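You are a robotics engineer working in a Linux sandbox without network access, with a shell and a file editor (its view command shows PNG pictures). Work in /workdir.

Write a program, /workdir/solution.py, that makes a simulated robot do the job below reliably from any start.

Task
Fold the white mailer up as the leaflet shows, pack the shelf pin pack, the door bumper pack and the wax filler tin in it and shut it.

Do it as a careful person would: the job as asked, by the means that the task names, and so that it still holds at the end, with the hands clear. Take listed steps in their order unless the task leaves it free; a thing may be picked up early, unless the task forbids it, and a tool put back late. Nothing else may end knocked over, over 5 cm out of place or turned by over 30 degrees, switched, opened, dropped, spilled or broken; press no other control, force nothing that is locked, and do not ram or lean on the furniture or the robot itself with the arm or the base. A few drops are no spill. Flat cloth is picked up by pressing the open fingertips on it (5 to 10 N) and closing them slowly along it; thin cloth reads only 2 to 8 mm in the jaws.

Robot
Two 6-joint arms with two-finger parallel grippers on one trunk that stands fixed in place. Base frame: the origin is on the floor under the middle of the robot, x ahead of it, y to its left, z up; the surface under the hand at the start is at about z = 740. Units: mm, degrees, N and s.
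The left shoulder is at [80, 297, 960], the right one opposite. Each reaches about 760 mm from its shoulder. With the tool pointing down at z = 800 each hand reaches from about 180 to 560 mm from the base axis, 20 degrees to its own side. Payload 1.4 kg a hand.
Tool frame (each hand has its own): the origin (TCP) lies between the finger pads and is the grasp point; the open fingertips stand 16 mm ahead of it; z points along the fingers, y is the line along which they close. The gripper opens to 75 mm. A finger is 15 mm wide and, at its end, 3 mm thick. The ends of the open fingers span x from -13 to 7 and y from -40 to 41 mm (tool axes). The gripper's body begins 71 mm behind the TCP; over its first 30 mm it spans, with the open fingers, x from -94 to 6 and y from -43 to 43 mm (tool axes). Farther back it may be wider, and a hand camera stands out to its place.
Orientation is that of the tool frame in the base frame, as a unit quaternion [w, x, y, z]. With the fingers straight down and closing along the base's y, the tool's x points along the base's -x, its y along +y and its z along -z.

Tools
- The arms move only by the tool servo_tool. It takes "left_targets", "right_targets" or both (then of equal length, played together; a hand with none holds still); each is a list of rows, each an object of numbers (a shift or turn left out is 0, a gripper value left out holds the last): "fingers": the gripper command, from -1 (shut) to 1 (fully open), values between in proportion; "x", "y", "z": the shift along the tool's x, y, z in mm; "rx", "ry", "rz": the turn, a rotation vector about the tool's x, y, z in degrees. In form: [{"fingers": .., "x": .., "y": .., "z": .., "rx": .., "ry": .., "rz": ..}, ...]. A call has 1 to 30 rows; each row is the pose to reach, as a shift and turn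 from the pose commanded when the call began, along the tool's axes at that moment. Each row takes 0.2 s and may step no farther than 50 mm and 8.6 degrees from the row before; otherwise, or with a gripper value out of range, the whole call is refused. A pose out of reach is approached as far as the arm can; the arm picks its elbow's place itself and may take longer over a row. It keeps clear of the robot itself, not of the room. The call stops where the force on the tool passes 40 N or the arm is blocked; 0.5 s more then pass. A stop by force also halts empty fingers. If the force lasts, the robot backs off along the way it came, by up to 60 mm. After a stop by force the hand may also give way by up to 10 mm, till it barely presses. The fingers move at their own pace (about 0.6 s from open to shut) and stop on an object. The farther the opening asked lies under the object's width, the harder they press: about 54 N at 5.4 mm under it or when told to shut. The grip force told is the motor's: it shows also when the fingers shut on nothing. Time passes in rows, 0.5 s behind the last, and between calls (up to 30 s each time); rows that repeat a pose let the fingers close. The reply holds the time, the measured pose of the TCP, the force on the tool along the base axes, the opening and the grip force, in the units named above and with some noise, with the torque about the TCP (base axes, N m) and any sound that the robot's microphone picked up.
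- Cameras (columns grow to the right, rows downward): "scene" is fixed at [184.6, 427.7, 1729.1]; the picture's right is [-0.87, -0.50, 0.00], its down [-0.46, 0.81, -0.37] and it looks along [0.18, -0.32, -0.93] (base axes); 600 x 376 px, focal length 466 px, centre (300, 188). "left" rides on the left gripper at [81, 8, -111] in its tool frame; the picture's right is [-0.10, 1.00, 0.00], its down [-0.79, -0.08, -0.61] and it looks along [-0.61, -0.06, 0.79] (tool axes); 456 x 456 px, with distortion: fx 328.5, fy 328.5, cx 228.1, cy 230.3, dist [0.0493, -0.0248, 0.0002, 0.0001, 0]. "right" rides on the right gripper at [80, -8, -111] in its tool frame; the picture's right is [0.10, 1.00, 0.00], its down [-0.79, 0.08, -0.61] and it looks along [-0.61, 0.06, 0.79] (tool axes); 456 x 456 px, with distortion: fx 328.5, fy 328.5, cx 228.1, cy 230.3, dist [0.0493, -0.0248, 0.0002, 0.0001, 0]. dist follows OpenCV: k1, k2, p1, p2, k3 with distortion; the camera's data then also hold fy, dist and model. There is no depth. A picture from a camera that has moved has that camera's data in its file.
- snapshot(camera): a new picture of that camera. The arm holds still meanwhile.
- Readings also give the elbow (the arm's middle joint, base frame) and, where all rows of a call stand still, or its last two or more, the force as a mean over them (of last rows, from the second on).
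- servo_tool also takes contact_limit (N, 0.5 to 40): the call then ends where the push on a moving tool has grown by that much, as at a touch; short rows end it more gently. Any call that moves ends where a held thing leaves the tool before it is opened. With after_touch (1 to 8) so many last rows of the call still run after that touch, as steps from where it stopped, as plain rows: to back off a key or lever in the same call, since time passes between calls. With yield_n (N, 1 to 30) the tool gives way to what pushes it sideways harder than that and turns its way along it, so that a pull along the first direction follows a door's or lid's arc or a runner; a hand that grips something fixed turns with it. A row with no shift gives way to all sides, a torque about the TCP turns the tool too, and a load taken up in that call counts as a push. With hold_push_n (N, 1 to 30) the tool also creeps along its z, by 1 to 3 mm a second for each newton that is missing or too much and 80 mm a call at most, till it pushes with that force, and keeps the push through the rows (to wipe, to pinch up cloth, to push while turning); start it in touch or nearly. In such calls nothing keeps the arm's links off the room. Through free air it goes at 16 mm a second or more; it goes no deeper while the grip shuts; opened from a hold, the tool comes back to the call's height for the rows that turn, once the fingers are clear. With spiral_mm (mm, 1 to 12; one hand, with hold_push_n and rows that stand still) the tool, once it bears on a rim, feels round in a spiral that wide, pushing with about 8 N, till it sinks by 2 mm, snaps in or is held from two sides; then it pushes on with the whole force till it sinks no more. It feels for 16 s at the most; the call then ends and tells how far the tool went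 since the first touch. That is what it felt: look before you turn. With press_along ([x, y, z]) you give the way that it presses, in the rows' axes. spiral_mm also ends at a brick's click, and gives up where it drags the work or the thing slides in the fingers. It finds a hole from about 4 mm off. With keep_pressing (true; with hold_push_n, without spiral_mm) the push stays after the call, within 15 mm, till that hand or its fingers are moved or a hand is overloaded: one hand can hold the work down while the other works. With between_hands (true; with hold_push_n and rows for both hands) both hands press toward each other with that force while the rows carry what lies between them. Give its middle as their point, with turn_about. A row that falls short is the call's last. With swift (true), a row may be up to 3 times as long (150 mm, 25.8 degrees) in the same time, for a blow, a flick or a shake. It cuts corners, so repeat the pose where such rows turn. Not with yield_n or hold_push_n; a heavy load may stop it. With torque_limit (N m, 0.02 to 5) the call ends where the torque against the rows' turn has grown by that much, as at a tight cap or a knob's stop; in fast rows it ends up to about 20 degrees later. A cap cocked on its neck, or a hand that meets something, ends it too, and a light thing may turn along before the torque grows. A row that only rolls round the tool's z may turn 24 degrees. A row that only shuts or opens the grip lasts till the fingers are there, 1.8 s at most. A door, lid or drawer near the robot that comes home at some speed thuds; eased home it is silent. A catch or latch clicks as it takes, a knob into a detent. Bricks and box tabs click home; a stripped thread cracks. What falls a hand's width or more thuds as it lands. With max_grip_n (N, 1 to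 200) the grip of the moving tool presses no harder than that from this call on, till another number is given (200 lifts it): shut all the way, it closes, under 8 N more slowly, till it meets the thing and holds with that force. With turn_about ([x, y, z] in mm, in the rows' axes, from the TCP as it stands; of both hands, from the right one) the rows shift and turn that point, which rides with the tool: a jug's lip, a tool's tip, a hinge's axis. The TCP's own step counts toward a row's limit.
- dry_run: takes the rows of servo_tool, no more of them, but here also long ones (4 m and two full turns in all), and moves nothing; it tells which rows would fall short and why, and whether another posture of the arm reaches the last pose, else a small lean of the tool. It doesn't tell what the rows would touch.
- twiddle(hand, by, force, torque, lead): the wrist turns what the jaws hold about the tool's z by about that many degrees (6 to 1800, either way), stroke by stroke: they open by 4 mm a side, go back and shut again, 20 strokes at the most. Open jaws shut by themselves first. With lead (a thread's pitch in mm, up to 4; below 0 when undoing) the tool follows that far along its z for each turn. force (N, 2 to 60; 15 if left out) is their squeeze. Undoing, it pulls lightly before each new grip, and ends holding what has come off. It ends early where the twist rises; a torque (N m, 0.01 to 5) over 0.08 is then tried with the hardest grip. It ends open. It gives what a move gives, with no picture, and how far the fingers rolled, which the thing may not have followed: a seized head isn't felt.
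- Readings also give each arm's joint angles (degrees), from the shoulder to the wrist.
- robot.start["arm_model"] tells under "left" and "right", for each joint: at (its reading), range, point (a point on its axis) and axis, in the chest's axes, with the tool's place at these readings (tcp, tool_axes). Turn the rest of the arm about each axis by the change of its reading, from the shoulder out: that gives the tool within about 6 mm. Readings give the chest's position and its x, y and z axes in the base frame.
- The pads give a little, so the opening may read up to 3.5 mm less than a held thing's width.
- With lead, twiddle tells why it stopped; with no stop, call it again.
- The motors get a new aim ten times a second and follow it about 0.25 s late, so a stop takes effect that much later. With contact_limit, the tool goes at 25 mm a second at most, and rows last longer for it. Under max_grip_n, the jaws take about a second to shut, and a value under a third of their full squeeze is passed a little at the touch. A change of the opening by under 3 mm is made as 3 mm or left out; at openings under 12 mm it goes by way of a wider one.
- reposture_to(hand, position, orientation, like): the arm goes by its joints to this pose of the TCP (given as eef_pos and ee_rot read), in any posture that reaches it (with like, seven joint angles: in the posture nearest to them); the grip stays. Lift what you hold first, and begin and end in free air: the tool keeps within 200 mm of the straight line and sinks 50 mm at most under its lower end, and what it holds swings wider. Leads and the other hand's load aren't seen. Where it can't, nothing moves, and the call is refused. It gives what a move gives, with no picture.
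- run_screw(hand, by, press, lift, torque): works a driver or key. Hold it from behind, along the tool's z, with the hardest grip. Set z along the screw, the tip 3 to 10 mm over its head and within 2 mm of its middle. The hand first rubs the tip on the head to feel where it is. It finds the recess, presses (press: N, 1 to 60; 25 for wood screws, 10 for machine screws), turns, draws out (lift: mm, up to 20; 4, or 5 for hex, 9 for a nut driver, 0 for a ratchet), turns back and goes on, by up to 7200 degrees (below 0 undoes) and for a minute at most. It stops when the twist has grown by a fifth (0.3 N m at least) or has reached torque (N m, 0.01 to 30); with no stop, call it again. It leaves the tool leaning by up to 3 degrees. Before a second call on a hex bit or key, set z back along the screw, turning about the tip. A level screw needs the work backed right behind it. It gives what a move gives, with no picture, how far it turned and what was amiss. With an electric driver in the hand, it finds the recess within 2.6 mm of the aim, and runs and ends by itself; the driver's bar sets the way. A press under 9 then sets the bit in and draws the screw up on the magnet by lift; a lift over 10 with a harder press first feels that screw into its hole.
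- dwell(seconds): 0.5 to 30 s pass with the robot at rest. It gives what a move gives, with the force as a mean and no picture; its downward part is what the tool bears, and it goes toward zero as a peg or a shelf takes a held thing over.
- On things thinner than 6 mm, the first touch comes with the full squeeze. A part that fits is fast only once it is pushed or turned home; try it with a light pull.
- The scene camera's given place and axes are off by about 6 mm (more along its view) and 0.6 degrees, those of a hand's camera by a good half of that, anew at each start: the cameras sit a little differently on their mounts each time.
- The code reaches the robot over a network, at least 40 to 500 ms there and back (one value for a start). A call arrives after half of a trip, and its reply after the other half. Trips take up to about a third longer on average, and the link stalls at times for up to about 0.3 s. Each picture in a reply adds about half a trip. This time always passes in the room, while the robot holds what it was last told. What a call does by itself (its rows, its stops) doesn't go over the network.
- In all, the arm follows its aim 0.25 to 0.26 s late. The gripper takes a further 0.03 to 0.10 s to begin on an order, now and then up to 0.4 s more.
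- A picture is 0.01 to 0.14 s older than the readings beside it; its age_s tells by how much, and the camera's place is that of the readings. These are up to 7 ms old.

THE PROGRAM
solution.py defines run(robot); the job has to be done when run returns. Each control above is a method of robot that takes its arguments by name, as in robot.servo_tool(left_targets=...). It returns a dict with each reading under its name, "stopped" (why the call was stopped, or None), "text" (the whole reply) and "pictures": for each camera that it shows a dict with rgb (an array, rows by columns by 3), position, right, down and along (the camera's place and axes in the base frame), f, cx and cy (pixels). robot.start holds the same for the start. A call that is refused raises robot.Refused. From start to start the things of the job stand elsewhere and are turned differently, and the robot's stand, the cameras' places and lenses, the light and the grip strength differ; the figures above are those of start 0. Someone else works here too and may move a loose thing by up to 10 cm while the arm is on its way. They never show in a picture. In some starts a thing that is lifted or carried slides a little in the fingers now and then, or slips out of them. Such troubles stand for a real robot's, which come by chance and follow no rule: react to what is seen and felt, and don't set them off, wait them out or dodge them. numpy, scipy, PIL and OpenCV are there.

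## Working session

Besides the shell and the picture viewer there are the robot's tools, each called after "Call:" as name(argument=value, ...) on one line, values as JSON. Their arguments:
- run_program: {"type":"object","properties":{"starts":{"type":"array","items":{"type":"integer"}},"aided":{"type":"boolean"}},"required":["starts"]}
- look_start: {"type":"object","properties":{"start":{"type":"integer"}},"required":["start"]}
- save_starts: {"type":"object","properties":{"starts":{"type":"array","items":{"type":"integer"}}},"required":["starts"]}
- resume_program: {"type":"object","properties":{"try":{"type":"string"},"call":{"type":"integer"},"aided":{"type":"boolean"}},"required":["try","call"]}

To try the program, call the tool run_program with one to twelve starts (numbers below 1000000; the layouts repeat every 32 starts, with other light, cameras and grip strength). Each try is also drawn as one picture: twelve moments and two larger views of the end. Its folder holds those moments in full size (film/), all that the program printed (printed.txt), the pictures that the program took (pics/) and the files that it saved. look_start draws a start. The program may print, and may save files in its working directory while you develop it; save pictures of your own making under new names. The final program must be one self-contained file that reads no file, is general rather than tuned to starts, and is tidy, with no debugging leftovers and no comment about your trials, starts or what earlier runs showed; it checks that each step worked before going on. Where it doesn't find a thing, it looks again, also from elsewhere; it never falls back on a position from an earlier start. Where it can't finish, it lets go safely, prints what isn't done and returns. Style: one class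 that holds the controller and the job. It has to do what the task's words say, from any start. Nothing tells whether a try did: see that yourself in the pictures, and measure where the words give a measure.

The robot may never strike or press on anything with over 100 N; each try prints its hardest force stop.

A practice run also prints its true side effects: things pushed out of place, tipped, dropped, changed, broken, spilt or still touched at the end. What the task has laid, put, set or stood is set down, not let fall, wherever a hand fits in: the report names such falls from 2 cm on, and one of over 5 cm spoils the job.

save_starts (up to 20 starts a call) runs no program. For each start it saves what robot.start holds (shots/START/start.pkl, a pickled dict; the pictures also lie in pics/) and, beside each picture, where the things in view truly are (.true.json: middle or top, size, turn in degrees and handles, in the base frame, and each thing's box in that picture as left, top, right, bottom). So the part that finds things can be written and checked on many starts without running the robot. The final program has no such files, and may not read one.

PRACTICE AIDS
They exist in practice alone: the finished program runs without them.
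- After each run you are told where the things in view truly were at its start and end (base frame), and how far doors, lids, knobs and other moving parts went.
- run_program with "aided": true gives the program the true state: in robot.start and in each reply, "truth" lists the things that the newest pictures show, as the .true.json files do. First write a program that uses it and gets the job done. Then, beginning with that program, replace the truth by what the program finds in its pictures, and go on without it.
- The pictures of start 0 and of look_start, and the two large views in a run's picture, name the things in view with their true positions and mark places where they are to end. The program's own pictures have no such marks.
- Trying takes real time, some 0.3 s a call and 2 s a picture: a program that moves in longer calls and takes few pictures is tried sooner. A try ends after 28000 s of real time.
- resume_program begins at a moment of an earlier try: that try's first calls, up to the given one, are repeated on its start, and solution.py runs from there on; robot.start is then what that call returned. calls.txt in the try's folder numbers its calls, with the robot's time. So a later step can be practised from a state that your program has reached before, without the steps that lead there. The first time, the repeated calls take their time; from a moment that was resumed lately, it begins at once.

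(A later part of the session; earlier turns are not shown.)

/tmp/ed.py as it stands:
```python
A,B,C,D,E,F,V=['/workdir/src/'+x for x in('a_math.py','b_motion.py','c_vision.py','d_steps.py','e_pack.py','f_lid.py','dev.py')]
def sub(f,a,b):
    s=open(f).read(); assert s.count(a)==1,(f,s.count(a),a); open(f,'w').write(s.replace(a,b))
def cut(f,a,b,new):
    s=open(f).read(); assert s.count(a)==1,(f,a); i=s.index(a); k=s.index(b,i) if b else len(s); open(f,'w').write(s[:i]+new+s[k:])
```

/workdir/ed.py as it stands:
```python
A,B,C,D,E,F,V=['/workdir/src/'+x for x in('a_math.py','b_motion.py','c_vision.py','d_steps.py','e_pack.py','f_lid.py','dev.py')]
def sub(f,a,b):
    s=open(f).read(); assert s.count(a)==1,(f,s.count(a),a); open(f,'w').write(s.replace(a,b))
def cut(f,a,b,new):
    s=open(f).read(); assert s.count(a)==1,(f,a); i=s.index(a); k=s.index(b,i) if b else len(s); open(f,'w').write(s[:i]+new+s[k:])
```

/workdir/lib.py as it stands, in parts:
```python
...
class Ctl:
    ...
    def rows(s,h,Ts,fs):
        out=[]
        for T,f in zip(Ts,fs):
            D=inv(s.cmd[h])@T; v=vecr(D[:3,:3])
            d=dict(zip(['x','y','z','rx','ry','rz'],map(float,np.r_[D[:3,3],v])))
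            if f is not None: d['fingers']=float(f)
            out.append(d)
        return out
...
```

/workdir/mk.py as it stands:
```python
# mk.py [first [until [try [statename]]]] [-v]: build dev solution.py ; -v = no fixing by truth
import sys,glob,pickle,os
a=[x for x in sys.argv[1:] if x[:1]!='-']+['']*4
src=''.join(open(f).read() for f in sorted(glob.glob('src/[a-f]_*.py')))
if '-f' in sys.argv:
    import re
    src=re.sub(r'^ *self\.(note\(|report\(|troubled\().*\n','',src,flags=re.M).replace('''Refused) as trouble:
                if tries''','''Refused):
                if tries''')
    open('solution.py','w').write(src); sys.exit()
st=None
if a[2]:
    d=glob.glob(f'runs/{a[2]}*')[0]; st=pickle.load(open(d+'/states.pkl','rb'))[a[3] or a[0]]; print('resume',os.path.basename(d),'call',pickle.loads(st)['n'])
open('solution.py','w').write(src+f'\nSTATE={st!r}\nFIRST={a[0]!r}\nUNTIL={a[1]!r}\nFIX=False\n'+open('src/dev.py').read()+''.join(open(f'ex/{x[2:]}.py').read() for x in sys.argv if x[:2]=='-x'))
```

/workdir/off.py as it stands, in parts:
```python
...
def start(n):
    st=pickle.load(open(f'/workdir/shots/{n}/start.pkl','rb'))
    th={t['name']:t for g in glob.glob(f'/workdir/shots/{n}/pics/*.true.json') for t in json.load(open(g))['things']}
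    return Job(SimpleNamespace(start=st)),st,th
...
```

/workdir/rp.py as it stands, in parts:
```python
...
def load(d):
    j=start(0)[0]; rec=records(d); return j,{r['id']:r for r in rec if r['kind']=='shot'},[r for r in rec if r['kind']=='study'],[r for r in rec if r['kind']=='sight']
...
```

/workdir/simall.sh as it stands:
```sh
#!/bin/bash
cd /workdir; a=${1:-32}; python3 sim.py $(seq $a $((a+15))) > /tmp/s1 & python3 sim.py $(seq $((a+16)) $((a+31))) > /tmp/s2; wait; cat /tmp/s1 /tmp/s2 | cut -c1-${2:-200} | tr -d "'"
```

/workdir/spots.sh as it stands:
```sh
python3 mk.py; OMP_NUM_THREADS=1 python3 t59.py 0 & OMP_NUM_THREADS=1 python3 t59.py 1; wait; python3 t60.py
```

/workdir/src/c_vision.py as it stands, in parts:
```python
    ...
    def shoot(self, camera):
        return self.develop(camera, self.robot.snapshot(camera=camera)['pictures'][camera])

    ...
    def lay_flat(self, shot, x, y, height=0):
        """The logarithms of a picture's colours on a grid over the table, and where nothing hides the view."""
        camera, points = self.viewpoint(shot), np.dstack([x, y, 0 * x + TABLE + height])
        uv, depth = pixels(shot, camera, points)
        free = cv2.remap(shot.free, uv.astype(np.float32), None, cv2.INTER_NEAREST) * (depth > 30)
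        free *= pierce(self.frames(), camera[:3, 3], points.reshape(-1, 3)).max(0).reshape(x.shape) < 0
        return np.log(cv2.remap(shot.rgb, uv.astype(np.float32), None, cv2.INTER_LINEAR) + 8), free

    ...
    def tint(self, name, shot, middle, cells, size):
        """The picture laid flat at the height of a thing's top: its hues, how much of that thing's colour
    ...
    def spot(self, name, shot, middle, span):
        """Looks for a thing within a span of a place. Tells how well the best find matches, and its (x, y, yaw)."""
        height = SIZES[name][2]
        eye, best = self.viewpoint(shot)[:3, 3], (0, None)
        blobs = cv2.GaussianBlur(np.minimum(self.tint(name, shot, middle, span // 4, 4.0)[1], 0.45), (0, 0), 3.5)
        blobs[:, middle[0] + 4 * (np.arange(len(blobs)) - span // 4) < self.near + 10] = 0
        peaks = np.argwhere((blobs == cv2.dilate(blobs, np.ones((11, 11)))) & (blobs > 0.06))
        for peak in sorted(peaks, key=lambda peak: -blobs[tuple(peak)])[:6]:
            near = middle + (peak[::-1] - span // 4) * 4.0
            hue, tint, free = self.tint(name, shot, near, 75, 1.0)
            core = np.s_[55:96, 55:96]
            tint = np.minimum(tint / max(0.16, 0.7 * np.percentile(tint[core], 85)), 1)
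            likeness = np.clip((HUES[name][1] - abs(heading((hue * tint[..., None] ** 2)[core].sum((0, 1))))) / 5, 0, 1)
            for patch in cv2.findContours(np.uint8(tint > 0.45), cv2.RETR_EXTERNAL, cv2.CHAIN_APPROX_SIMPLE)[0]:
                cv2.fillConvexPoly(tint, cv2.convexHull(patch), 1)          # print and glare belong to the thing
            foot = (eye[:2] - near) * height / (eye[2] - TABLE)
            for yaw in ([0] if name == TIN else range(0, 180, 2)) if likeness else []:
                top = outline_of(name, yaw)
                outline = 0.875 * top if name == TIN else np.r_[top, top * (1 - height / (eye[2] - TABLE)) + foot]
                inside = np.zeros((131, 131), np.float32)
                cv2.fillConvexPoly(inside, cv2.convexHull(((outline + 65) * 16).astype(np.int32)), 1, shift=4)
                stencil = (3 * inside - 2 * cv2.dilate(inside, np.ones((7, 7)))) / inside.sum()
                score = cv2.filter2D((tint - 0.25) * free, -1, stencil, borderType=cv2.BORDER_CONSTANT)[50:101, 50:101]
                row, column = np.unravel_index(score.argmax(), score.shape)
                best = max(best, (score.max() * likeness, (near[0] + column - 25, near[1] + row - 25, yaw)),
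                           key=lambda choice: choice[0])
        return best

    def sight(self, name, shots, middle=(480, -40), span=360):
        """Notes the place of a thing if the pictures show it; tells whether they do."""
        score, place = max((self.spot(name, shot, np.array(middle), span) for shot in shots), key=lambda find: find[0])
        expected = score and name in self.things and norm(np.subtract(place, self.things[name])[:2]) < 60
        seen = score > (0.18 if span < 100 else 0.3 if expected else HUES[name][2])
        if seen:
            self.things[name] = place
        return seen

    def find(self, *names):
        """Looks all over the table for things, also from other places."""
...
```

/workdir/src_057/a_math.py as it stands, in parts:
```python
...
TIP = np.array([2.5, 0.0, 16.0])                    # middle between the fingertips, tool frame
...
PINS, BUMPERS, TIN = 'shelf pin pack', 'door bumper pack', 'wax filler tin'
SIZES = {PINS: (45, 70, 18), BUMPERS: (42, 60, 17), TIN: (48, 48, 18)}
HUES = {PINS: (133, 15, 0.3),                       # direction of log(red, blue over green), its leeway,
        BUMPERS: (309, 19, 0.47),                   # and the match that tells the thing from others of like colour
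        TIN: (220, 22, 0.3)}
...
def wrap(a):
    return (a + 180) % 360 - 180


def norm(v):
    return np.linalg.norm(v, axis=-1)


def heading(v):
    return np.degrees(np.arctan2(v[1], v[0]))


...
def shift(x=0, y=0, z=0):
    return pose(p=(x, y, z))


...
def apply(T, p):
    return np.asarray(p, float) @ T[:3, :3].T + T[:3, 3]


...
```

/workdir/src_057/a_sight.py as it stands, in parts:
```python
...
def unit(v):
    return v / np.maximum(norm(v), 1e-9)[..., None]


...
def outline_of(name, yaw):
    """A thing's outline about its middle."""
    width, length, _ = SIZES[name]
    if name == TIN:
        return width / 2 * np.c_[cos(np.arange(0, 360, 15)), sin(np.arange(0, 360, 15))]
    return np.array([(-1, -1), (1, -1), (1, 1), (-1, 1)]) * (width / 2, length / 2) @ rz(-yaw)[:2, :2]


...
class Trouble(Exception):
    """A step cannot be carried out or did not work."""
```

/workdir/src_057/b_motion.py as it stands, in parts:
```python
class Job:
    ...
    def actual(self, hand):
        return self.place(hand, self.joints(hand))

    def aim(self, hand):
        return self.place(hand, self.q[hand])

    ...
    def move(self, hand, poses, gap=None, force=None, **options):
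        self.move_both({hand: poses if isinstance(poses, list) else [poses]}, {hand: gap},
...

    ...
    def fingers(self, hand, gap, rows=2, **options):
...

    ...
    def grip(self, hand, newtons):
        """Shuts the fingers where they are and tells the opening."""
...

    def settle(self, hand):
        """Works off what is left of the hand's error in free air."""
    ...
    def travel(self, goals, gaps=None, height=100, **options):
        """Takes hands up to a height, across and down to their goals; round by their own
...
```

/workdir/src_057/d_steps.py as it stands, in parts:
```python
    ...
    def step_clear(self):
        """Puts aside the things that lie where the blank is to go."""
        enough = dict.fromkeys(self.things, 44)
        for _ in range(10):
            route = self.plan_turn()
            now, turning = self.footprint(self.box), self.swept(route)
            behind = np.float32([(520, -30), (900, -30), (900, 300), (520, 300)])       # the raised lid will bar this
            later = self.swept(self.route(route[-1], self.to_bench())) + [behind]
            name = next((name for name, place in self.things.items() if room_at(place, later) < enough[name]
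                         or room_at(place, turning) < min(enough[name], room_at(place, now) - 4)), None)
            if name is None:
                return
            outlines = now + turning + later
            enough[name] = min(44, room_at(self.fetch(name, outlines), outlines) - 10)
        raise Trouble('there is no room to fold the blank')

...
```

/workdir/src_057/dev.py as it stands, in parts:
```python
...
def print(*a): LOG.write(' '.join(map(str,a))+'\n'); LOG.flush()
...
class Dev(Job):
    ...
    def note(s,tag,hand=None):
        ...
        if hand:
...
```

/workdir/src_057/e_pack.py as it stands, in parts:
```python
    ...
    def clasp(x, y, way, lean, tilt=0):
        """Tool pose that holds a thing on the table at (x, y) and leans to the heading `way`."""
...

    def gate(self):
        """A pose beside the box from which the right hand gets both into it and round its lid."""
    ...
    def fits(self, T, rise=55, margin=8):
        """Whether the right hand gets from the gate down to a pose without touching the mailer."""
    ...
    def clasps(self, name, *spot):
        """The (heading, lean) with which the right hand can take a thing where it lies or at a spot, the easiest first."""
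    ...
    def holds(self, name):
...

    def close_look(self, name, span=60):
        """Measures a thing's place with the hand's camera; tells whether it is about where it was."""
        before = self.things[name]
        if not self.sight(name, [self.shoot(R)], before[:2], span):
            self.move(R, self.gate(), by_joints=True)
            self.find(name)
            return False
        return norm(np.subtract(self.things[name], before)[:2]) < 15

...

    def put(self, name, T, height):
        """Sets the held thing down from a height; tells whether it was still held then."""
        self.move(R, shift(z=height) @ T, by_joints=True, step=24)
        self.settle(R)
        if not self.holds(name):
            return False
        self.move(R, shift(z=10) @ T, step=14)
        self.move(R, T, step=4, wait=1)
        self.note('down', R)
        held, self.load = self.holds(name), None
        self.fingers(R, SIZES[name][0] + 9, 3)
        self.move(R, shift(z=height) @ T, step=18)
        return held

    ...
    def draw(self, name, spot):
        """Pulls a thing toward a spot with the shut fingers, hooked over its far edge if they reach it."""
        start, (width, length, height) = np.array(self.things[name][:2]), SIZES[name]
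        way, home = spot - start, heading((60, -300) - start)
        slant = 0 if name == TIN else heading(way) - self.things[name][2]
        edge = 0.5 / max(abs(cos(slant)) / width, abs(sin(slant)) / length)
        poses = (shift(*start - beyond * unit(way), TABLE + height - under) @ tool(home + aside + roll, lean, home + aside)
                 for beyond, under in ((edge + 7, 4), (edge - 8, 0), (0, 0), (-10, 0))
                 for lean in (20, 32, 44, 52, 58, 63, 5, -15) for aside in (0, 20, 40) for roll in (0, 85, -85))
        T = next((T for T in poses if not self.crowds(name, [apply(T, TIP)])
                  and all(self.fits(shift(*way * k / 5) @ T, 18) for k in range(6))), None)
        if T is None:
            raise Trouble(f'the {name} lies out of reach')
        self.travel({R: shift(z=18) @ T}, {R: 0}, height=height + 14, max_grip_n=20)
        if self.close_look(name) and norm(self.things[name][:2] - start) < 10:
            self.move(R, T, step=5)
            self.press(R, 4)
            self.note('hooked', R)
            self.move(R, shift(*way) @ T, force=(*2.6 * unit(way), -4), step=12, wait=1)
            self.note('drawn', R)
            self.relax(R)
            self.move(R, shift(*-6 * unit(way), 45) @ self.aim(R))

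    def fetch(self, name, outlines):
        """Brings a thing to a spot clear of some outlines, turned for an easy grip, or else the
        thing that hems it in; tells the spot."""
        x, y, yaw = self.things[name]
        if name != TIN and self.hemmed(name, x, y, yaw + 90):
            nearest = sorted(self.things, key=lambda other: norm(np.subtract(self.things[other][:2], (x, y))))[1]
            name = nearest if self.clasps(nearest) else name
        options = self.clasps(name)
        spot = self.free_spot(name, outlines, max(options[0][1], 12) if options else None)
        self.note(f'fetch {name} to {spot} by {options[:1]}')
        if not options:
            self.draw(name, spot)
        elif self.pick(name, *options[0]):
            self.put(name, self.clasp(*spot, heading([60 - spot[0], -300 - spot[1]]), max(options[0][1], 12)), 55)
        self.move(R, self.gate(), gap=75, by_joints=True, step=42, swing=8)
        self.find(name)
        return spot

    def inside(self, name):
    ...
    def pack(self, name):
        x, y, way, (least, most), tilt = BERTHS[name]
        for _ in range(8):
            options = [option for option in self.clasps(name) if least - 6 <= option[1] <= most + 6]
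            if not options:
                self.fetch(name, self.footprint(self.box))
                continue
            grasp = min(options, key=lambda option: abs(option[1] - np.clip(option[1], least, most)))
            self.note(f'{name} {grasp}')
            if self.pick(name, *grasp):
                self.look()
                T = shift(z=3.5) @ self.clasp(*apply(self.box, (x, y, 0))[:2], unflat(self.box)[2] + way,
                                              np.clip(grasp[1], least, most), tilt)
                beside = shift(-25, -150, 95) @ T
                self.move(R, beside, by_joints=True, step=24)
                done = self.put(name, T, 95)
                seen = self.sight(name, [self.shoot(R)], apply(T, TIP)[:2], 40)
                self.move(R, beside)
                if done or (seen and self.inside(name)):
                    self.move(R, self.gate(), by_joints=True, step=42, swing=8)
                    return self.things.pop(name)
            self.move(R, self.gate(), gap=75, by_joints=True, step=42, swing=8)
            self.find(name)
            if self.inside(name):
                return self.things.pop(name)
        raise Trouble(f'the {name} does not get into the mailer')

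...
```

```bash
cd /workdir && python3 - <<'E'
from ed import *
sub(C,"""            likeness = np.clip((HUES[name][1] - abs(heading((hue * tint[..., None] ** 2)[core].sum((0, 1))))) / 5, 0, 1)
""","""            strong = (hue * (np.maximum(hue[..., 0], 0) ** 2 * free)[..., None])[core].sum((0, 1))
            likeness = np.clip((HUES[name][1] - abs(heading(strong))) / 5, 0, 1)
""")
E
sh spots.sh
```

```text
s s 82 / 94 score [0.31, 0.56, 0.77] err [3.0, 7.0, 18.0] yaw [1.0, 3.0, 72.0]
s r 60 / 94 score [0.32, 0.54, 0.77] err [4.0, 14.0, 26.0] yaw [1.0, 10.0, 78.0]
s rc 56 / 56 score [0.57, 0.65, 0.8] err [3.0, 6.0, 8.0] yaw [1.0, 2.0, 15.0]
d s 96 / 117 score [0.32, 0.4, 0.78] err [3.0, 7.0, 16.0] yaw [1.0, 13.0, 89.0]
d r 70 / 117 score [0.36, 0.49, 0.76] err [4.0, 12.0, 16.0] yaw [1.0, 9.0, 73.0]
d rc 68 / 71 score [0.29, 0.67, 0.83] err [3.0, 5.0, 12.0] yaw [1.0, 1.0, 5.0]
w s 73 / 86 score [0.35, 0.69, 0.79] err [3.0, 5.0, 8.0] yaw [0.0, 0.0, 0.0]
w r 29 / 86 score [0.39, 0.73, 0.87] err [2.0, 3.0, 7.0] yaw [0.0, 0.0, 0.0]
w rc 38 / 38 score [0.45, 0.7, 0.88] err [2.0, 4.0, 5.0] yaw [0.0, 0.0, 0.0]
false [(537, '160', 492, 'd', 's', 0.62, 415, 14, np.float64(0.0)), (520, '160', 444, 'd', 's', 0.55, 455, 33, np.float64(0.0)), (528, '160', 473, 'd', 's', 0.55, 455, 23, np.float64(0.0)), (530, '160', 476, 'd', 's', 0.53, 457, 21, np.float64(0.0)), (550, '161', 473, 'd', 's', 0.43, 248, 29, np.float64(0.5)), (565, '161', 524, 'd', 's', 0.43, 226, 71, np.float64(0.0)), (570, '161', 538, 'd', 's', 0.35, 242, 65, np.float64(0.0)), (568, '161', 535, 'd', 's', 0.27, 229, 49, np.float64(0.0))]
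bad [(581, '162', 402, 's', 'r', 0.36, 26, 78, np.float64(0.75)), (59, '105', 449, 's', 'r', 0.44, 19, 74, np.float64(0.75)), (558, '161', 488, 's', 's', 0.37, 18, 6, np.float64(0.5)), (548, '161', 473, 's', 's', 0.32, 17, 2, np.float64(1.0)), (473, '156', 394, 's', 's', 0.38, 17, 49, np.float64(0.5)), (146, '117', 497, 'd', 's', 0.34, 16, 81, np.float64(0.5)), (556, '161', 479, 's', 'r', 0.56, 16, 8, np.float64(1.0)), (547, '161', 44, 's', 'r', 0.57, 16, 10, np.float64(1.0)), (549, '161', 474, 's', 'r', 0.56, 16, 58, np.float64(1.0)), (561, '161', 498, 's', 's', 0.43, 16, 15, np.float64(0.75)), (653, '167', 441, 'd', 'r', 0.48, 16, 31, np.float64(0.75)), (657, '167', 444, 'd', 'r', 0.43, 16, 27, np.float64(1.0)), (667, '167', 465, 'd', 'r', 0.43, 16, 27, np.float64(0.75)), (671, '167', 468, 'd', 'r', 0.48, 16, 31, np.float64(1.0))]
```

```bash
cd /workdir && cat > t62.py <<'E'
from rp import *
D=pickle.load(open('/tmp/spots.pkl','rb')); j=start(0)[0]; j.viewpoint=lambda s:s.view; rows=[]
for k in map(int,sys.argv[1:]):
    r=D[k]; s=SimpleNamespace(**vars(r['shot'])); s.rgb=s.rgb.astype(np.float32); j.box,j.angle,j.near=r['box'],r['angle'],r['near']
    sc,p=j.spot(r['name'],s,np.array(r['middle']),r['span']); st=np.arange(-75,76.)
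    lv,fr=j.lay_flat(s,*np.meshgrid(p[0]+st,p[1]+st),17); hue,tint,free=j.tint(r['name'],s,np.array(p[:2]),75,1.0)
    im=np.clip(np.exp(lv)-8,0,255).astype(np.uint8)[...,::-1].copy(); cv2.polylines(im,[(outline_of(r['name'],p[2])+75).astype(np.int32)],True,(0,255,0))
    rows.append(np.vstack([im,np.dstack([np.clip(tint*500,0,255)]*2+[(1-free)*200]).astype(np.uint8)])); c=np.s_[55:96,55:96]
    print(k,np.round(p),round(sc,2),heading(hue[c].mean((0,1))).round(),norm(hue[c].mean((0,1))).round(2),np.percentile(tint[c],85).round(2))
cv2.imwrite('v/a.png',cv2.resize(np.hstack(rows),None,fx=1.4,fy=1.4))
E
python3 t62.py 537 520 550 565 547 548 561 653
```

```text
537 [ 554. -365.   70.] 0.62 4.0 0.08 0.09
520 [ 551. -358.   50.] 0.55 1.0 0.1 0.15
550 [ 487. -375.  172.] 0.43 -10.0 0.11 0.15
565 [ 490. -376.  174.] 0.43 -5.0 0.1 0.14
547 [ 645. -104.   18.] 0.57 -15.0 0.27 0.31
548 [653. -89.  26.] 0.32 -18.0 0.23 0.19
561 [451. -85.  14.] 0.43 -12.0 0.26 0.3
653 [ 529. -136.  112.] 0.48 14.0 0.33 0.38
```

View /workdir/v/a.png

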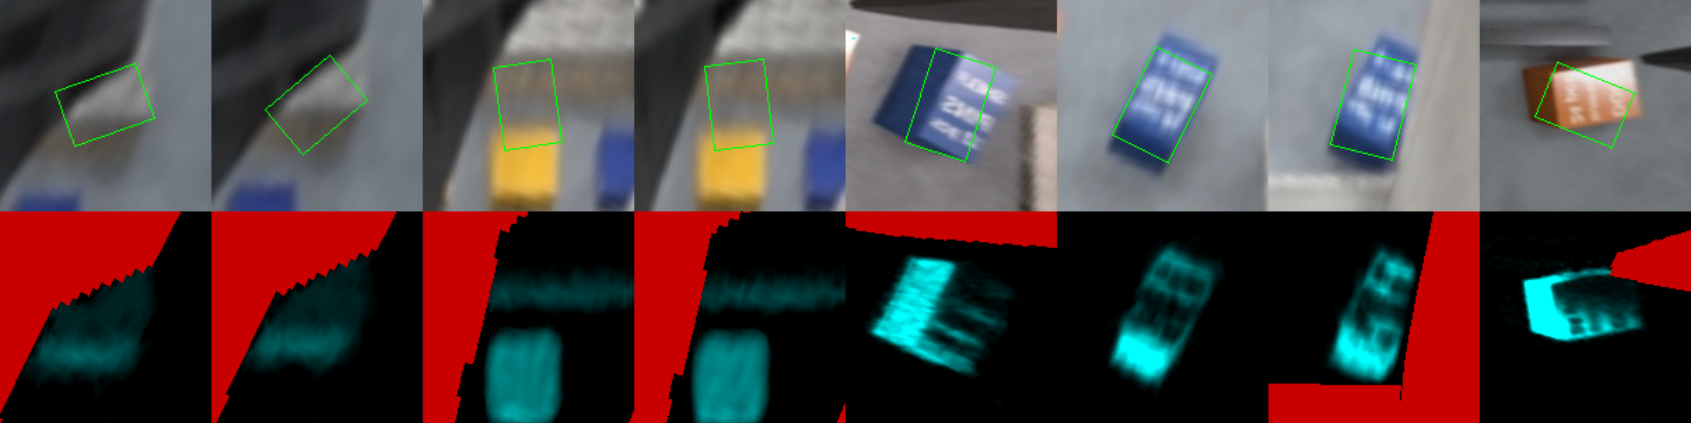

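```bash
cd /workdir && cat > t63.py <<'E'
from rp import *
import collections
D=pickle.load(open('/tmp/spots.pkl','rb')); j=start(0)[0]; j.viewpoint=lambda s:s.view
res=collections.defaultdict(list)
for k,r in enumerate(D):
    s=SimpleNamespace(**vars(r['shot'])); s.rgb=s.rgb.astype(np.float32); j.box,j.angle,j.near=r['box'],r['angle'],r['near']
    hue,tint,free=j.tint(r['name'],s,r['t'],75,1.0); core=np.s_[55:96,55:96]
    if free[core].mean()<.8: continue
    ring=np.ones_like(tint,bool); ring[25:126,25:126]=False
    res[r['name'][0],s.camera[0]+'c'*(r['span']<100)].append((np.percentile(tint[50:101,50:101],92),np.percentile(tint[ring],90)))
for k,v in res.items(): print(k,len(v),'peak',np.percentile(np.array(v)[:,0],[0,5,50]).round(2).tolist(),'ground',np.percentile(np.array(v)[:,1],[50,90,97,100]).round(2).tolist())
E
python3 t63.py
```

```text
('s', 's') 78 peak [0.17, 0.26, 0.59] ground [0.0, 0.0, 0.0, 0.0]
('d', 's') 82 peak [0.51, 0.81, 0.89] ground [0.0, 0.06, 0.24, 0.28]
('w', 's') 69 peak [0.4, 0.42, 0.59] ground [0.0, 0.01, 0.01, 0.01]
('s', 'rc') 55 peak [0.36, 0.43, 0.71] ground [0.0, 0.0, 0.0, 0.0]
('s', 'r') 55 peak [0.04, 0.16, 0.68] ground [0.0, 0.0, 0.0, 0.0]
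('d', 'r') 67 peak [0.28, 0.33, 0.79] ground [0.0, 0.01, 0.06, 0.07]
('d', 'rc') 65 peak [0.76, 0.87, 0.95] ground [0.0, 0.01, 0.06, 0.06]
('w', 'rc') 37 peak [0.34, 0.48, 0.66] ground [0.0, 0.0, 0.0, 0.01]
('w', 'r') 27 peak [0.16, 0.28, 0.65] ground [0.0, 0.0, 0.01, 0.01]
```

```bash
cd /workdir && python3 - <<'E'
from ed import *
cut(A,"HUES = {","BERTHS","""HUES = {PINS: (133, 15, 0.14),                      # direction of log(red, blue over green), its leeway,
        BUMPERS: (309, 19, 0.26),                   # and its least strength
        TIN: (220, 22, 0.16)}
""")
cut(C,"""            tint = np.minimum(tint / max(0.16""","""            foot = (eye""","""            strength, (_, leeway, least) = np.percentile(tint[core], 88), HUES[name]
            likeness = np.clip((leeway - abs(heading((hue * tint[..., None] ** 2)[core].sum((0, 1))))) / 5, 0, strength > least)
            patches = cv2.findContours(np.uint8(tint > least / 2), cv2.RETR_EXTERNAL, cv2.CHAIN_APPROX_SIMPLE)[0]
            tint, filled = np.minimum(tint / max(least, 0.7 * strength), 1), np.zeros_like(tint)
            for patch in patches:                       # print and glare belong to the thing
                cv2.fillConvexPoly(filled, cv2.convexHull(patch), 1)
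            tint = np.maximum(tint, cv2.erode(filled, np.ones((5, 5))))
""")
cut(C,"""        expected = score and""","""        if seen:""","""        seen = score > (0.38 if span > 100 else 0.25)
""")
E
sh spots.sh
```

```text
s s 83 / 94 score [0.36, 0.57, 0.77] err [3.0, 7.0, 18.0] yaw [1.0, 3.0, 49.0]
s r 59 / 94 score [0.37, 0.55, 0.75] err [3.0, 14.0, 26.0] yaw [1.0, 11.0, 78.0]
s rc 56 / 56 score [0.54, 0.66, 0.79] err [3.0, 6.0, 8.0] yaw [1.0, 2.0, 15.0]
d s 95 / 117 score [0.32, 0.4, 0.76] err [3.0, 6.0, 15.0] yaw [1.0, 9.0, 83.0]
d r 70 / 117 score [0.34, 0.63, 0.74] err [4.0, 12.0, 15.0] yaw [1.0, 4.0, 73.0]
d rc 68 / 71 score [0.28, 0.66, 0.81] err [3.0, 4.0, 13.0] yaw [1.0, 1.0, 3.0]
w s 73 / 86 score [0.31, 0.71, 0.77] err [3.0, 5.0, 7.0] yaw [0.0, 0.0, 0.0]
w r 29 / 86 score [0.37, 0.67, 0.83] err [2.0, 3.0, 7.0] yaw [0.0, 0.0, 0.0]
w rc 38 / 38 score [0.41, 0.69, 0.85] err [2.0, 4.0, 5.0] yaw [0.0, 0.0, 0.0]
false [(171, '122', 37, 'd', 'r', 0.19, 187, 60, np.float64(0.0)), (709, '173', 40, 'd', 'r', 0.16, 303, 75, np.float64(0.0))]
bad [(581, '162', 402, 's', 'r', 0.37, 26, 78, np.float64(0.75)), (59, '105', 449, 's', 'r', 0.48, 19, 74, np.float64(0.75)), (548, '161', 473, 's', 's', 0.5, 18, 4, np.float64(1.0)), (558, '161', 488, 's', 's', 0.4, 18, 6, np.float64(0.5)), (546, '161', 43, 's', 's', 0.58, 17, 2, np.float64(1.0)), (473, '156', 394, 's', 's', 0.36, 17, 49, np.float64(0.5)), (555, '161', 478, 's', 's', 0.57, 17, 4, np.float64(1.0)), (556, '161', 479, 's', 'r', 0.58, 16, 64, np.float64(1.0)), (547, '161', 44, 's', 'r', 0.58, 16, 64, np.float64(1.0)), (549, '161', 474, 's', 'r', 0.56, 16, 10, np.float64(1.0)), (561, '161', 498, 's', 's', 0.53, 16, 15, np.float64(0.75)), (679, '168', 446, 's', 'r', 0.61, 16, 3, np.float64(1.0)), (332, '147', 418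, 'd', 'r', 0.52, 15, 65, np.float64(0.5)), (752, '184', 431, 'd', 's', 0.32, 15, 73, np.float64(0.5))]
```

```bash
cd /workdir && python3 - <<'E'
from ed import *
cut(E,"    def close_look(","    def put(",'''    def retire(self, *moved):
        """Takes the empty right hand back to the gate and looks for the things that may have moved."""
        self.load = None
        self.move(R, self.gate(), gap=75, by_joints=True, step=42, swing=8)
        if moved:
            self.find(*moved)

    def close_look(self, name, leeway):
        """Measures a thing's place with the hand's camera; tells whether it is about where it was, else retires."""
        before = self.things[name]
        if not self.sight(name, [self.shoot(R)], before[:2], 60):
            return self.retire(name)
        return norm(np.subtract(self.things[name], before)[:2]) < leeway or self.retire()

    def pick(self, name, way, lean):
        """Takes a thing from the table to the gate; tells whether it arrived."""
        turned = self.things[name][2]
        self.travel({R: shift(z=55) @ self.clasp(*self.things[name][:2], way, lean)}, {R: 75}, height=55)
        if not self.close_look(name, 15):
            return False
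        x, y, yaw = self.things[name]
        T = self.clasp(x, y, way + (wrap(2 * (yaw - turned)) / 2 if name != TIN else 0), lean)
        if not self.fits(T, margin=0):
            return self.retire()
        self.move(R, shift(z=24) @ T, gap=SIZES[name][0] + 24)
        self.settle(R)
        self.move(R, T, step=8, wait=1)
        if apply(self.actual(R), TIP)[2] > apply(T, TIP)[2] + 7:        # a finger has landed on something
            self.note('landed', R)
            self.move(R, shift(z=55) @ T)
            return self.retire(*self.things)
        self.grip(R, 18)
        self.note('gripped', R)
        if self.holds(name):
            self.load = (name, T)
        else:
            self.fingers(R, 75, 3)
        self.move(R, shift(z=55) @ T, step=15)
        if self.holds(name):
            self.move(R, self.gate(), by_joints=True, step=24)
        return self.holds(name) or self.retire(name)

''')
sub(E,"""        if self.close_look(name) and norm(self.things[name][:2] - start) < 10:
""","""        if self.close_look(name, 10):
""")
sub(E,"""            self.move(R, shift(*-6 * unit(way), 45) @ self.aim(R))
""","""            self.move(R, shift(*-6 * unit(way), 45) @ self.aim(R))
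            self.retire(*self.things)
""")
sub(E,"""        self.move(R, self.gate(), gap=75, by_joints=True, step=42, swing=8)
        self.find(name)
        return spot
""","""            self.retire(name)
        return spot
""")
cut(E,"""                if done or (seen and self.inside(name)):""","""        raise Trouble(f'the {name} does not get""","""                if done or (seen and self.inside(name)):
                    self.retire()
                    return self.things.pop(name)
                self.retire(name)
            if self.inside(name):
                return self.things.pop(name)
""")
sub(E,"        for _ in range(8):\n            options = [option for option in self.clasps(name) if least","        for _ in range(10):\n            options = [option for option in self.clasps(name) if least")
E
sed -n '/def fetch/,$p' src/e_pack.py; for s in 1003 1004; do n=$(grep -c . runs/057_start$s/calls.txt); python3 - <<E
L=[l.split() for l in open('runs/057_start$s/calls.txt') if l[0].isdigit()]
k=[i for i,l in enumerate(L) if l[3]=='dwell'][-1]
print(*[f"{L[i][0]}{L[i][3][1]}:{float(L[i][1])-float(L[i-1][1]):.1f}" for i in range(k-6,min(k+36,len(L)))])
E
done
```

```text
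    def fetch(self, name, outlines):
        """Brings a thing to a spot clear of some outlines, turned for an easy grip, or else the
        thing that hems it in; tells the spot."""
        x, y, yaw = self.things[name]
        if name != TIN and self.hemmed(name, x, y, yaw + 90):
            nearest = sorted(self.things, key=lambda other: norm(np.subtract(self.things[other][:2], (x, y))))[1]
            name = nearest if self.clasps(nearest) else name
        options = self.clasps(name)
        spot = self.free_spot(name, outlines, max(options[0][1], 12) if options else None)
        self.note(f'fetch {name} to {spot} by {options[:1]}')
        if not options:
            self.draw(name, spot)
        elif self.pick(name, *options[0]):
            self.put(name, self.clasp(*spot, heading([60 - spot[0], -300 - spot[1]]), max(options[0][1], 12)), 55)
            self.retire(name)
        return spot

    def inside(self, name):
        return (abs(apply(inv(self.box), (*self.things[name][:2], 0))[:2]) < (85, 60)).all()

    def pack(self, name):
        x, y, way, (least, most), tilt = BERTHS[name]
        for _ in range(10):
            options = [option for option in self.clasps(name) if least - 6 <= option[1] <= most + 6]
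            if not options:
                self.fetch(name, self.footprint(self.box))
                continue
            grasp = min(options, key=lambda option: abs(option[1] - np.clip(option[1], least, most)))
            self.note(f'{name} {grasp}')
            if self.pick(name, *grasp):
                self.look()
                T = shift(z=3.5) @ self.clasp(*apply(self.box, (x, y, 0))[:2], unflat(self.box)[2] + way,
                                              np.clip(grasp[1], least, most), tilt)
                beside = shift(-25, -150, 95) @ T
                self.move(R, beside, by_joints=True, step=24)
                done = self.put(name, T, 95)
                seen = self.sight(name, [self.shoot(R)], apply(T, TIP)[:2], 40)
                self.move(R, beside)
                if done or (seen and self.inside(name)):
                    self.retire()
                    return self.things.pop(name)
                self.retire(name)
            if self.inside(name):
                return self.things.pop(name)
        raise Trouble(f'the {name} does not get into the mailer')

    def step_pack(self):
        self.travel({R: self.gate()}, {R: 75})
        self.look(R)
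        self.find(*self.things)
        for name in list(self.things):
            self.pack(name)
            self.report()
550e:3.8 551n:0.2 552n:0.1 553e:2.4 554e:3.0 555e:3.8 556w:7.6 557e:2.0 558e:1.3 559e:0.8 560n:0.2 561n:0.2 562n:0.2 563e:1.8 564e:2.4 565e:1.2 566e:0.9 567e:0.8 568e:2.6 569e:4.3 570e:2.4 571e:1.2 572e:1.2 573e:3.1 574e:1.8 575e:1.2 576e:1.1 577e:2.9 578e:2.3 579e:1.6 580e:1.8 581e:2.6 582e:3.2 583e:1.5 584n:0.1 585n:0.1 586e:1.7 587e:1.0 588e:1.3 589e:1.0 590e:0.8 591e:0.8
544e:4.2 545n:0.5 546n:0.6 547e:2.8 548e:3.2 549e:4.2 550w:7.9 551e:2.2 552e:1.5 553e:1.1 554n:0.5 555n:0.6 556n:0.7 557e:1.8 558e:2.7 559e:1.6 560e:1.1 561e:1.1 562e:2.8 563e:5.1 564e:1.4 565e:3.3 566e:1.3 567e:1.6 568e:3.3 569e:2.2 570e:1.9 571e:1.3 572e:3.2 573e:2.5 574e:2.0 575e:2.1 576e:2.8 577e:3.3 578e:1.8 579n:0.4 580n:0.8 581e:4.2 582e:2.8
```

```bash
cd /workdir && python3 - <<'E'
from ed import *
sub(E,"""            if self.inside(name):
                return self.things.pop(name)
        raise""","""            if self.inside(name):                       # it has slipped from the fingers into the box
                return self.things.pop(name)
        raise""")
E
python3 mk.py && ./simall.sh 32 2>&1 | grep -c ' ok '; rm -rf src_058; cp -r src src_058
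```

```text
32
```

Call:
run_program(starts=[1003,1011,186,187,188,189,190,191,192,193,194,195], aided=true)

```text
start 1003: the program ran to its end; ended at 905 s after 550 calls; force stops 0; side effects: wj mailer right side is still touched; wj mailer right roll is still touched; wj mailer right inner is still touched; wj mailer left side is still touched; wj mailer left inner is still touched; picture: runs/058_start1003/film.png
truly, at the start (base frame, mm): white mailer middle [381.0, 138.0, 741.0], turned -106.0 degrees; shelf pin pack middle [522.0, -171.0, 749.0], turned 137.0 degrees; white mailer inside top [385.0, 137.0, 743.0], turned -106.0 degrees; door bumper pack middle [425.0, -126.0, 748.0], turned 149.0 degrees; wax filler tin middle [296.0, -186.0, 749.0], turned -93.0 degrees; spin cap middle [270.0, -495.0, 755.0], turned 0.0 degrees; spin cap middle [270.0, -561.0, 755.0], turned 0.0 degrees; white mailer front wall middle [291.0, 163.0, 741.0], turned to 0.0 degrees (shut 90.0, open 0.0); white mailer right front ear middle [260.0, 50.0, 741.0], turned to -0.0 degrees (shut 90.0, open 0.0); white mailer right outer wall middle [347.0, 17.0, 741.0], turned to 0.0 degrees (shut 90.0, open 0.0); yellow square tile middle [363.0, -400.0, 745.0], turned -90.0 degrees; blue square tile middle [285.0, -400.0, 745.0], turned -90.0 degrees; white mailer right wall top middle [337.0, -18.0, 741.0], turned to 0.0 degrees (shut 90.0, open 0.0); setting board middle [455.0, -595.0, 766.0], turned -90.0 degrees; white mailer back wall middle [472.0, 113.0, 741.0], turned to -0.0 degrees (shut 90.0, open 0.0); white mailer left front ear middle [323.0, 276.0, 741.0], turned to -0.0 degrees (shut 90.0, open 0.0)
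truly, at the end (base frame, mm): white mailer middle [391.0, 131.0, 741.0], turned -88.0 degrees; shelf pin pack middle [522.0, -171.0, 749.0], turned 137.0 degrees; white mailer inside top [395.0, 131.0, 743.0], turned -88.0 degrees; door bumper pack middle [425.0, -126.0, 748.0], turned 149.0 degrees; wax filler tin middle [296.0, -186.0, 749.0], turned -93.0 degrees; white mailer right inner wall middle [395.0, 48.0, 806.0], turned to 110.9 degrees (shut 90.0, open 0.0); white mailer left front ear middle [355.0, 220.0, 772.0], turned to 90.0 degrees (shut 90.0, open 0.0); white mailer right outer wall middle [395.0, 28.0, 773.0], turned to 72.5 degrees (shut 90.0, open 0.0); white mailer left wall top middle [388.0, 220.0, 807.0], turned to 77.6 degrees (shut 90.0, open 0.0); white mailer left inner wall middle [388.0, 217.0, 776.0], turned to 102.7 degrees (shut 90.0, open 0.0); white mailer left outer wall middle [388.0, 224.0, 774.0], turned to 90.4 degrees (shut 90.0, open 0.0); white mailer right wall top middle [396.0, 17.0, 807.0], turned to 4.1 degrees (shut 90.0, open 0.0); white mailer right front ear middle [349.0, 62.0, 772.0], turned to 145.5 degrees (shut 90.0, open 0.0); white mailer back wall middle [453.0, 133.0, 774.0], turned to 89.1 degrees (shut 90.0, open 0.0); white mailer front wall middle [331.0, 129.0, 774.0], turned to 91.2 degrees (shut 90.0, open 0.0); white mailer right lid wing middle [459.0, 27.0, 867.0], turned to -0.1 degrees (shut 90.0, open 0.0)
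truly, parts that move: white mailer front wall turns from 90 (shut) to 0 (open) degrees: 0 at the start, 0 to 150.6 on the way, 91.2 at the end; white mailer right front ear turns from 90 (shut) to 0 (open) degrees: -0 at the start, -35.1 to 153.7 on the way, 145.5 at the end; white mailer right outer wall turns from 90 (shut) to 0 (open) degrees: 0 at the start, -2.7 to 90.4 on the way, 72.5 at the end; white mailer right wall top turns from 90 (shut) to 0 (open) degrees: 0 at the start, -0.2 to 62.4 on the way, 4.1 at the end; white mailer back wall turns from 90 (shut) to 0 (open) degrees: -0 at the start, -0.3 to 91.2 on the way, 89.1 at the end; white mailer left front ear turns from 90 (shut) to 0 (open) degrees: -0 at the start, -35.1 to 153.5 on the way, 90 at the end; white mailer left inner wall turns from 90 (shut) to 0 (open) degrees: 0 at the start, 0 to 139.4 on the way, 102.7 at the end; white mailer left wall top turns from 90 (shut) to 0 (open) degrees: 0 at the start, -0.3 to 80.9 on the way, 77.6 at the end

start 1011: the program ran to its end; ended at 1198 s after 618 calls; force stops 0; side effects: none; picture: runs/058_start1011/film.png
truly, at the start (base frame, mm): white mailer middle [418.0, 91.0, 741.0], turned -116.0 degrees; shelf pin pack middle [673.0, -225.0, 749.0], turned -7.0 degrees; white mailer inside top [422.0, 90.0, 743.0], turned -116.0 degrees; door bumper pack middle [581.0, -214.0, 748.0], turned -43.0 degrees; wax filler tin middle [438.0, -181.0, 749.0], turned -116.0 degrees; white mailer right front ear middle [283.0, 27.0, 741.0], turned to -0.0 degrees (shut 90.0, open 0.0); white mailer front wall middle [334.0, 133.0, 741.0], turned to 0.0 degrees (shut 90.0, open 0.0); white mailer right outer wall middle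 [363.0, -22.0, 741.0], turned to 0.0 degrees (shut 90.0, open 0.0); white mailer right wall top middle [347.0, -54.0, 741.0], turned to 0.0 degrees (shut 90.0, open 0.0); white mailer right inner wall middle [332.0, -86.0, 741.0], turned to 0.0 degrees (shut 90.0, open 0.0); spin cap middle [370.0, -495.0, 755.0], turned 0.0 degrees; spin cap middle [370.0, -561.0, 755.0], turned 0.0 degrees; blue square tile middle [385.0, -400.0, 745.0], turned -90.0 degrees; white mailer right back ear middle [450.0, -55.0, 741.0], turned to 0.0 degrees (shut 90.0, open 0.0); white mailer left front ear middle [387.0, 238.0, 741.0], turned to -0.0 degrees (shut 90.0, open 0.0); white mailer back wall middle [503.0, 50.0, 741.0], turned to -0.0 degrees (shut 90.0, open 0.0)
truly, at the end (base frame, mm): spin cap middle [370.0, -495.0, 755.0], turned 0.0 degrees; spin cap middle [370.0, -561.0, 755.0], turned 0.0 degrees; blue square tile middle [385.0, -400.0, 745.0], turned -90.0 degrees; yellow square tile middle [463.0, -400.0, 745.0], turned -90.0 degrees; black liner middle [500.0, -330.0, 747.0], turned 0.0 degrees; teal oblong tile middle [395.0, -785.0, 745.0], turned 0.0 degrees; yellow square tile middle [541.0, -400.0, 745.0], turned -90.0 degrees; black liner middle [500.0, -285.0, 747.0], turned 0.0 degrees; setting board middle [555.0, -595.0, 766.0], turned -90.0 degrees
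truly, parts that move: white mailer right front ear turns from 90 (shut) to 0 (open) degrees: -0 at the start, -36.4 to 153.1 on the way, 89.6 at the end; white mailer front wall turns from 90 (shut) to 0 (open) degrees: 0 at the start, 0 to 150.5 on the way, 89.3 at the end; white mailer right outer wall turns from 90 (shut) to 0 (open) degrees: 0 at the start, -2.3 to 90.5 on the way, 89.7 at the end; white mailer right wall top turns from 90 (shut) to 0 (open) degrees: 0 at the start, -0.1 to 80.2 on the way, 77.9 at the end; white mailer right inner wall turns from 90 (shut) to 0 (open) degrees: 0 at the start, 0 to 137.3 on the way, 101.3 at the end; white mailer right back ear turns from 90 (shut) to 0 (open) degrees: 0 at the start, 0 to 154.2 on the way, 89.6 at the end; white mailer left front ear turns from 90 (shut) to 0 (open) degrees: -0 at the start, -36.4 to 153.1 on the way, 89.5 at the end; white mailer back wall turns from 90 (shut) to 0 (open) degrees: -0 at the start, -0.4 to 91.9 on the way, 91.2 at the end

start 186: the program ran to its end; ended at 1062 s after 614 calls; force stops 0; side effects: none; picture: runs/058_start186/film.png
truly, at the start (base frame, mm): white mailer middle [433.0, 180.0, 741.0], turned -92.0 degrees; shelf pin pack middle [597.0, -18.0, 749.0], turned -126.0 degrees; white mailer inside top [437.0, 180.0, 743.0], turned -92.0 degrees; door bumper pack middle [563.0, -112.0, 748.0], turned 72.0 degrees; wax filler tin middle [439.0, -119.0, 749.0], turned -65.0 degrees; white mailer front wall middle [340.0, 183.0, 741.0], turned to 0.0 degrees (shut 90.0, open 0.0); white mailer right front ear middle [337.0, 66.0, 741.0], turned to -0.0 degrees (shut 90.0, open 0.0); white mailer right outer wall middle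 [429.0, 54.0, 741.0], turned to 0.0 degrees (shut 90.0, open 0.0); white mailer left front ear middle [344.0, 300.0, 741.0], turned to -0.0 degrees (shut 90.0, open 0.0); white mailer right wall top middle [428.0, 18.0, 741.0], turned to 0.0 degrees (shut 90.0, open 0.0); white mailer right inner wall middle [427.0, -17.0, 741.0], turned to 0.0 degrees (shut 90.0, open 0.0); white mailer left outer wall middle [437.0, 306.0, 741.0], turned to 0.0 degrees (shut 90.0, open 0.0); white mailer back wall middle [527.0, 177.0, 741.0], turned to -0.0 degrees (shut 90.0, open 0.0); white mailer right back ear middle [522.0, 60.0, 741.0], turned to 0.0 degrees (shut 90.0, open 0.0); white mailer left wall top middle [438.0, 342.0, 741.0], turned to 0.0 degrees (shut 90.0, open 0.0); white mailer left back ear middle [530.0, 295.0, 741.0], turned to 0.0 degrees (shut 90.0, open 0.0)
truly, at the end (base frame, mm): spin cap middle [420.0, -461.0, 755.0], turned 0.0 degrees; spin cap middle [420.0, -395.0, 755.0], turned 0.0 degrees; blue square tile middle [435.0, -300.0, 745.0], turned -90.0 degrees; teal oblong tile middle [445.0, -685.0, 745.0], turned 0.0 degrees; white oblong tile middle [445.0, -763.0, 745.0], turned 0.0 degrees; yellow square tile middle [513.0, -300.0, 745.0], turned -90.0 degrees
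truly, parts that move: white mailer front wall turns from 90 (shut) to 0 (open) degrees: 0 at the start, 0 to 149.6 on the way, 89.3 at the end; white mailer right front ear turns from 90 (shut) to 0 (open) degrees: -0 at the start, -32.9 to 153.5 on the way, 89.6 at the end; white mailer right outer wall turns from 90 (shut) to 0 (open) degrees: 0 at the start, -3.2 to 90.5 on the way, 89.7 at the end; white mailer left front ear turns from 90 (shut) to 0 (open) degrees: -0 at the start, -32.9 to 153.2 on the way, 89.5 at the end; white mailer right wall top turns from 90 (shut) to 0 (open) degrees: 0 at the start, -0.2 to 82.7 on the way, 78.5 at the end; white mailer right inner wall turns from 90 (shut) to 0 (open) degrees: 0 at the start, 0 to 138 on the way, 100.8 at the end; white mailer left outer wall turns from 90 (shut) to 0 (open) degrees: 0 at the start, -2.1 to 90.5 on the way, 89.6 at the end; white mailer back wall turns from 90 (shut) to 0 (open) degrees: -0 at the start, -0.4 to 91.2 on the way, 91.2 at the end

start 187: the program ran to its end; ended at 988 s after 596 calls; force stops 0; side effects: none; picture: runs/058_start187/film.png
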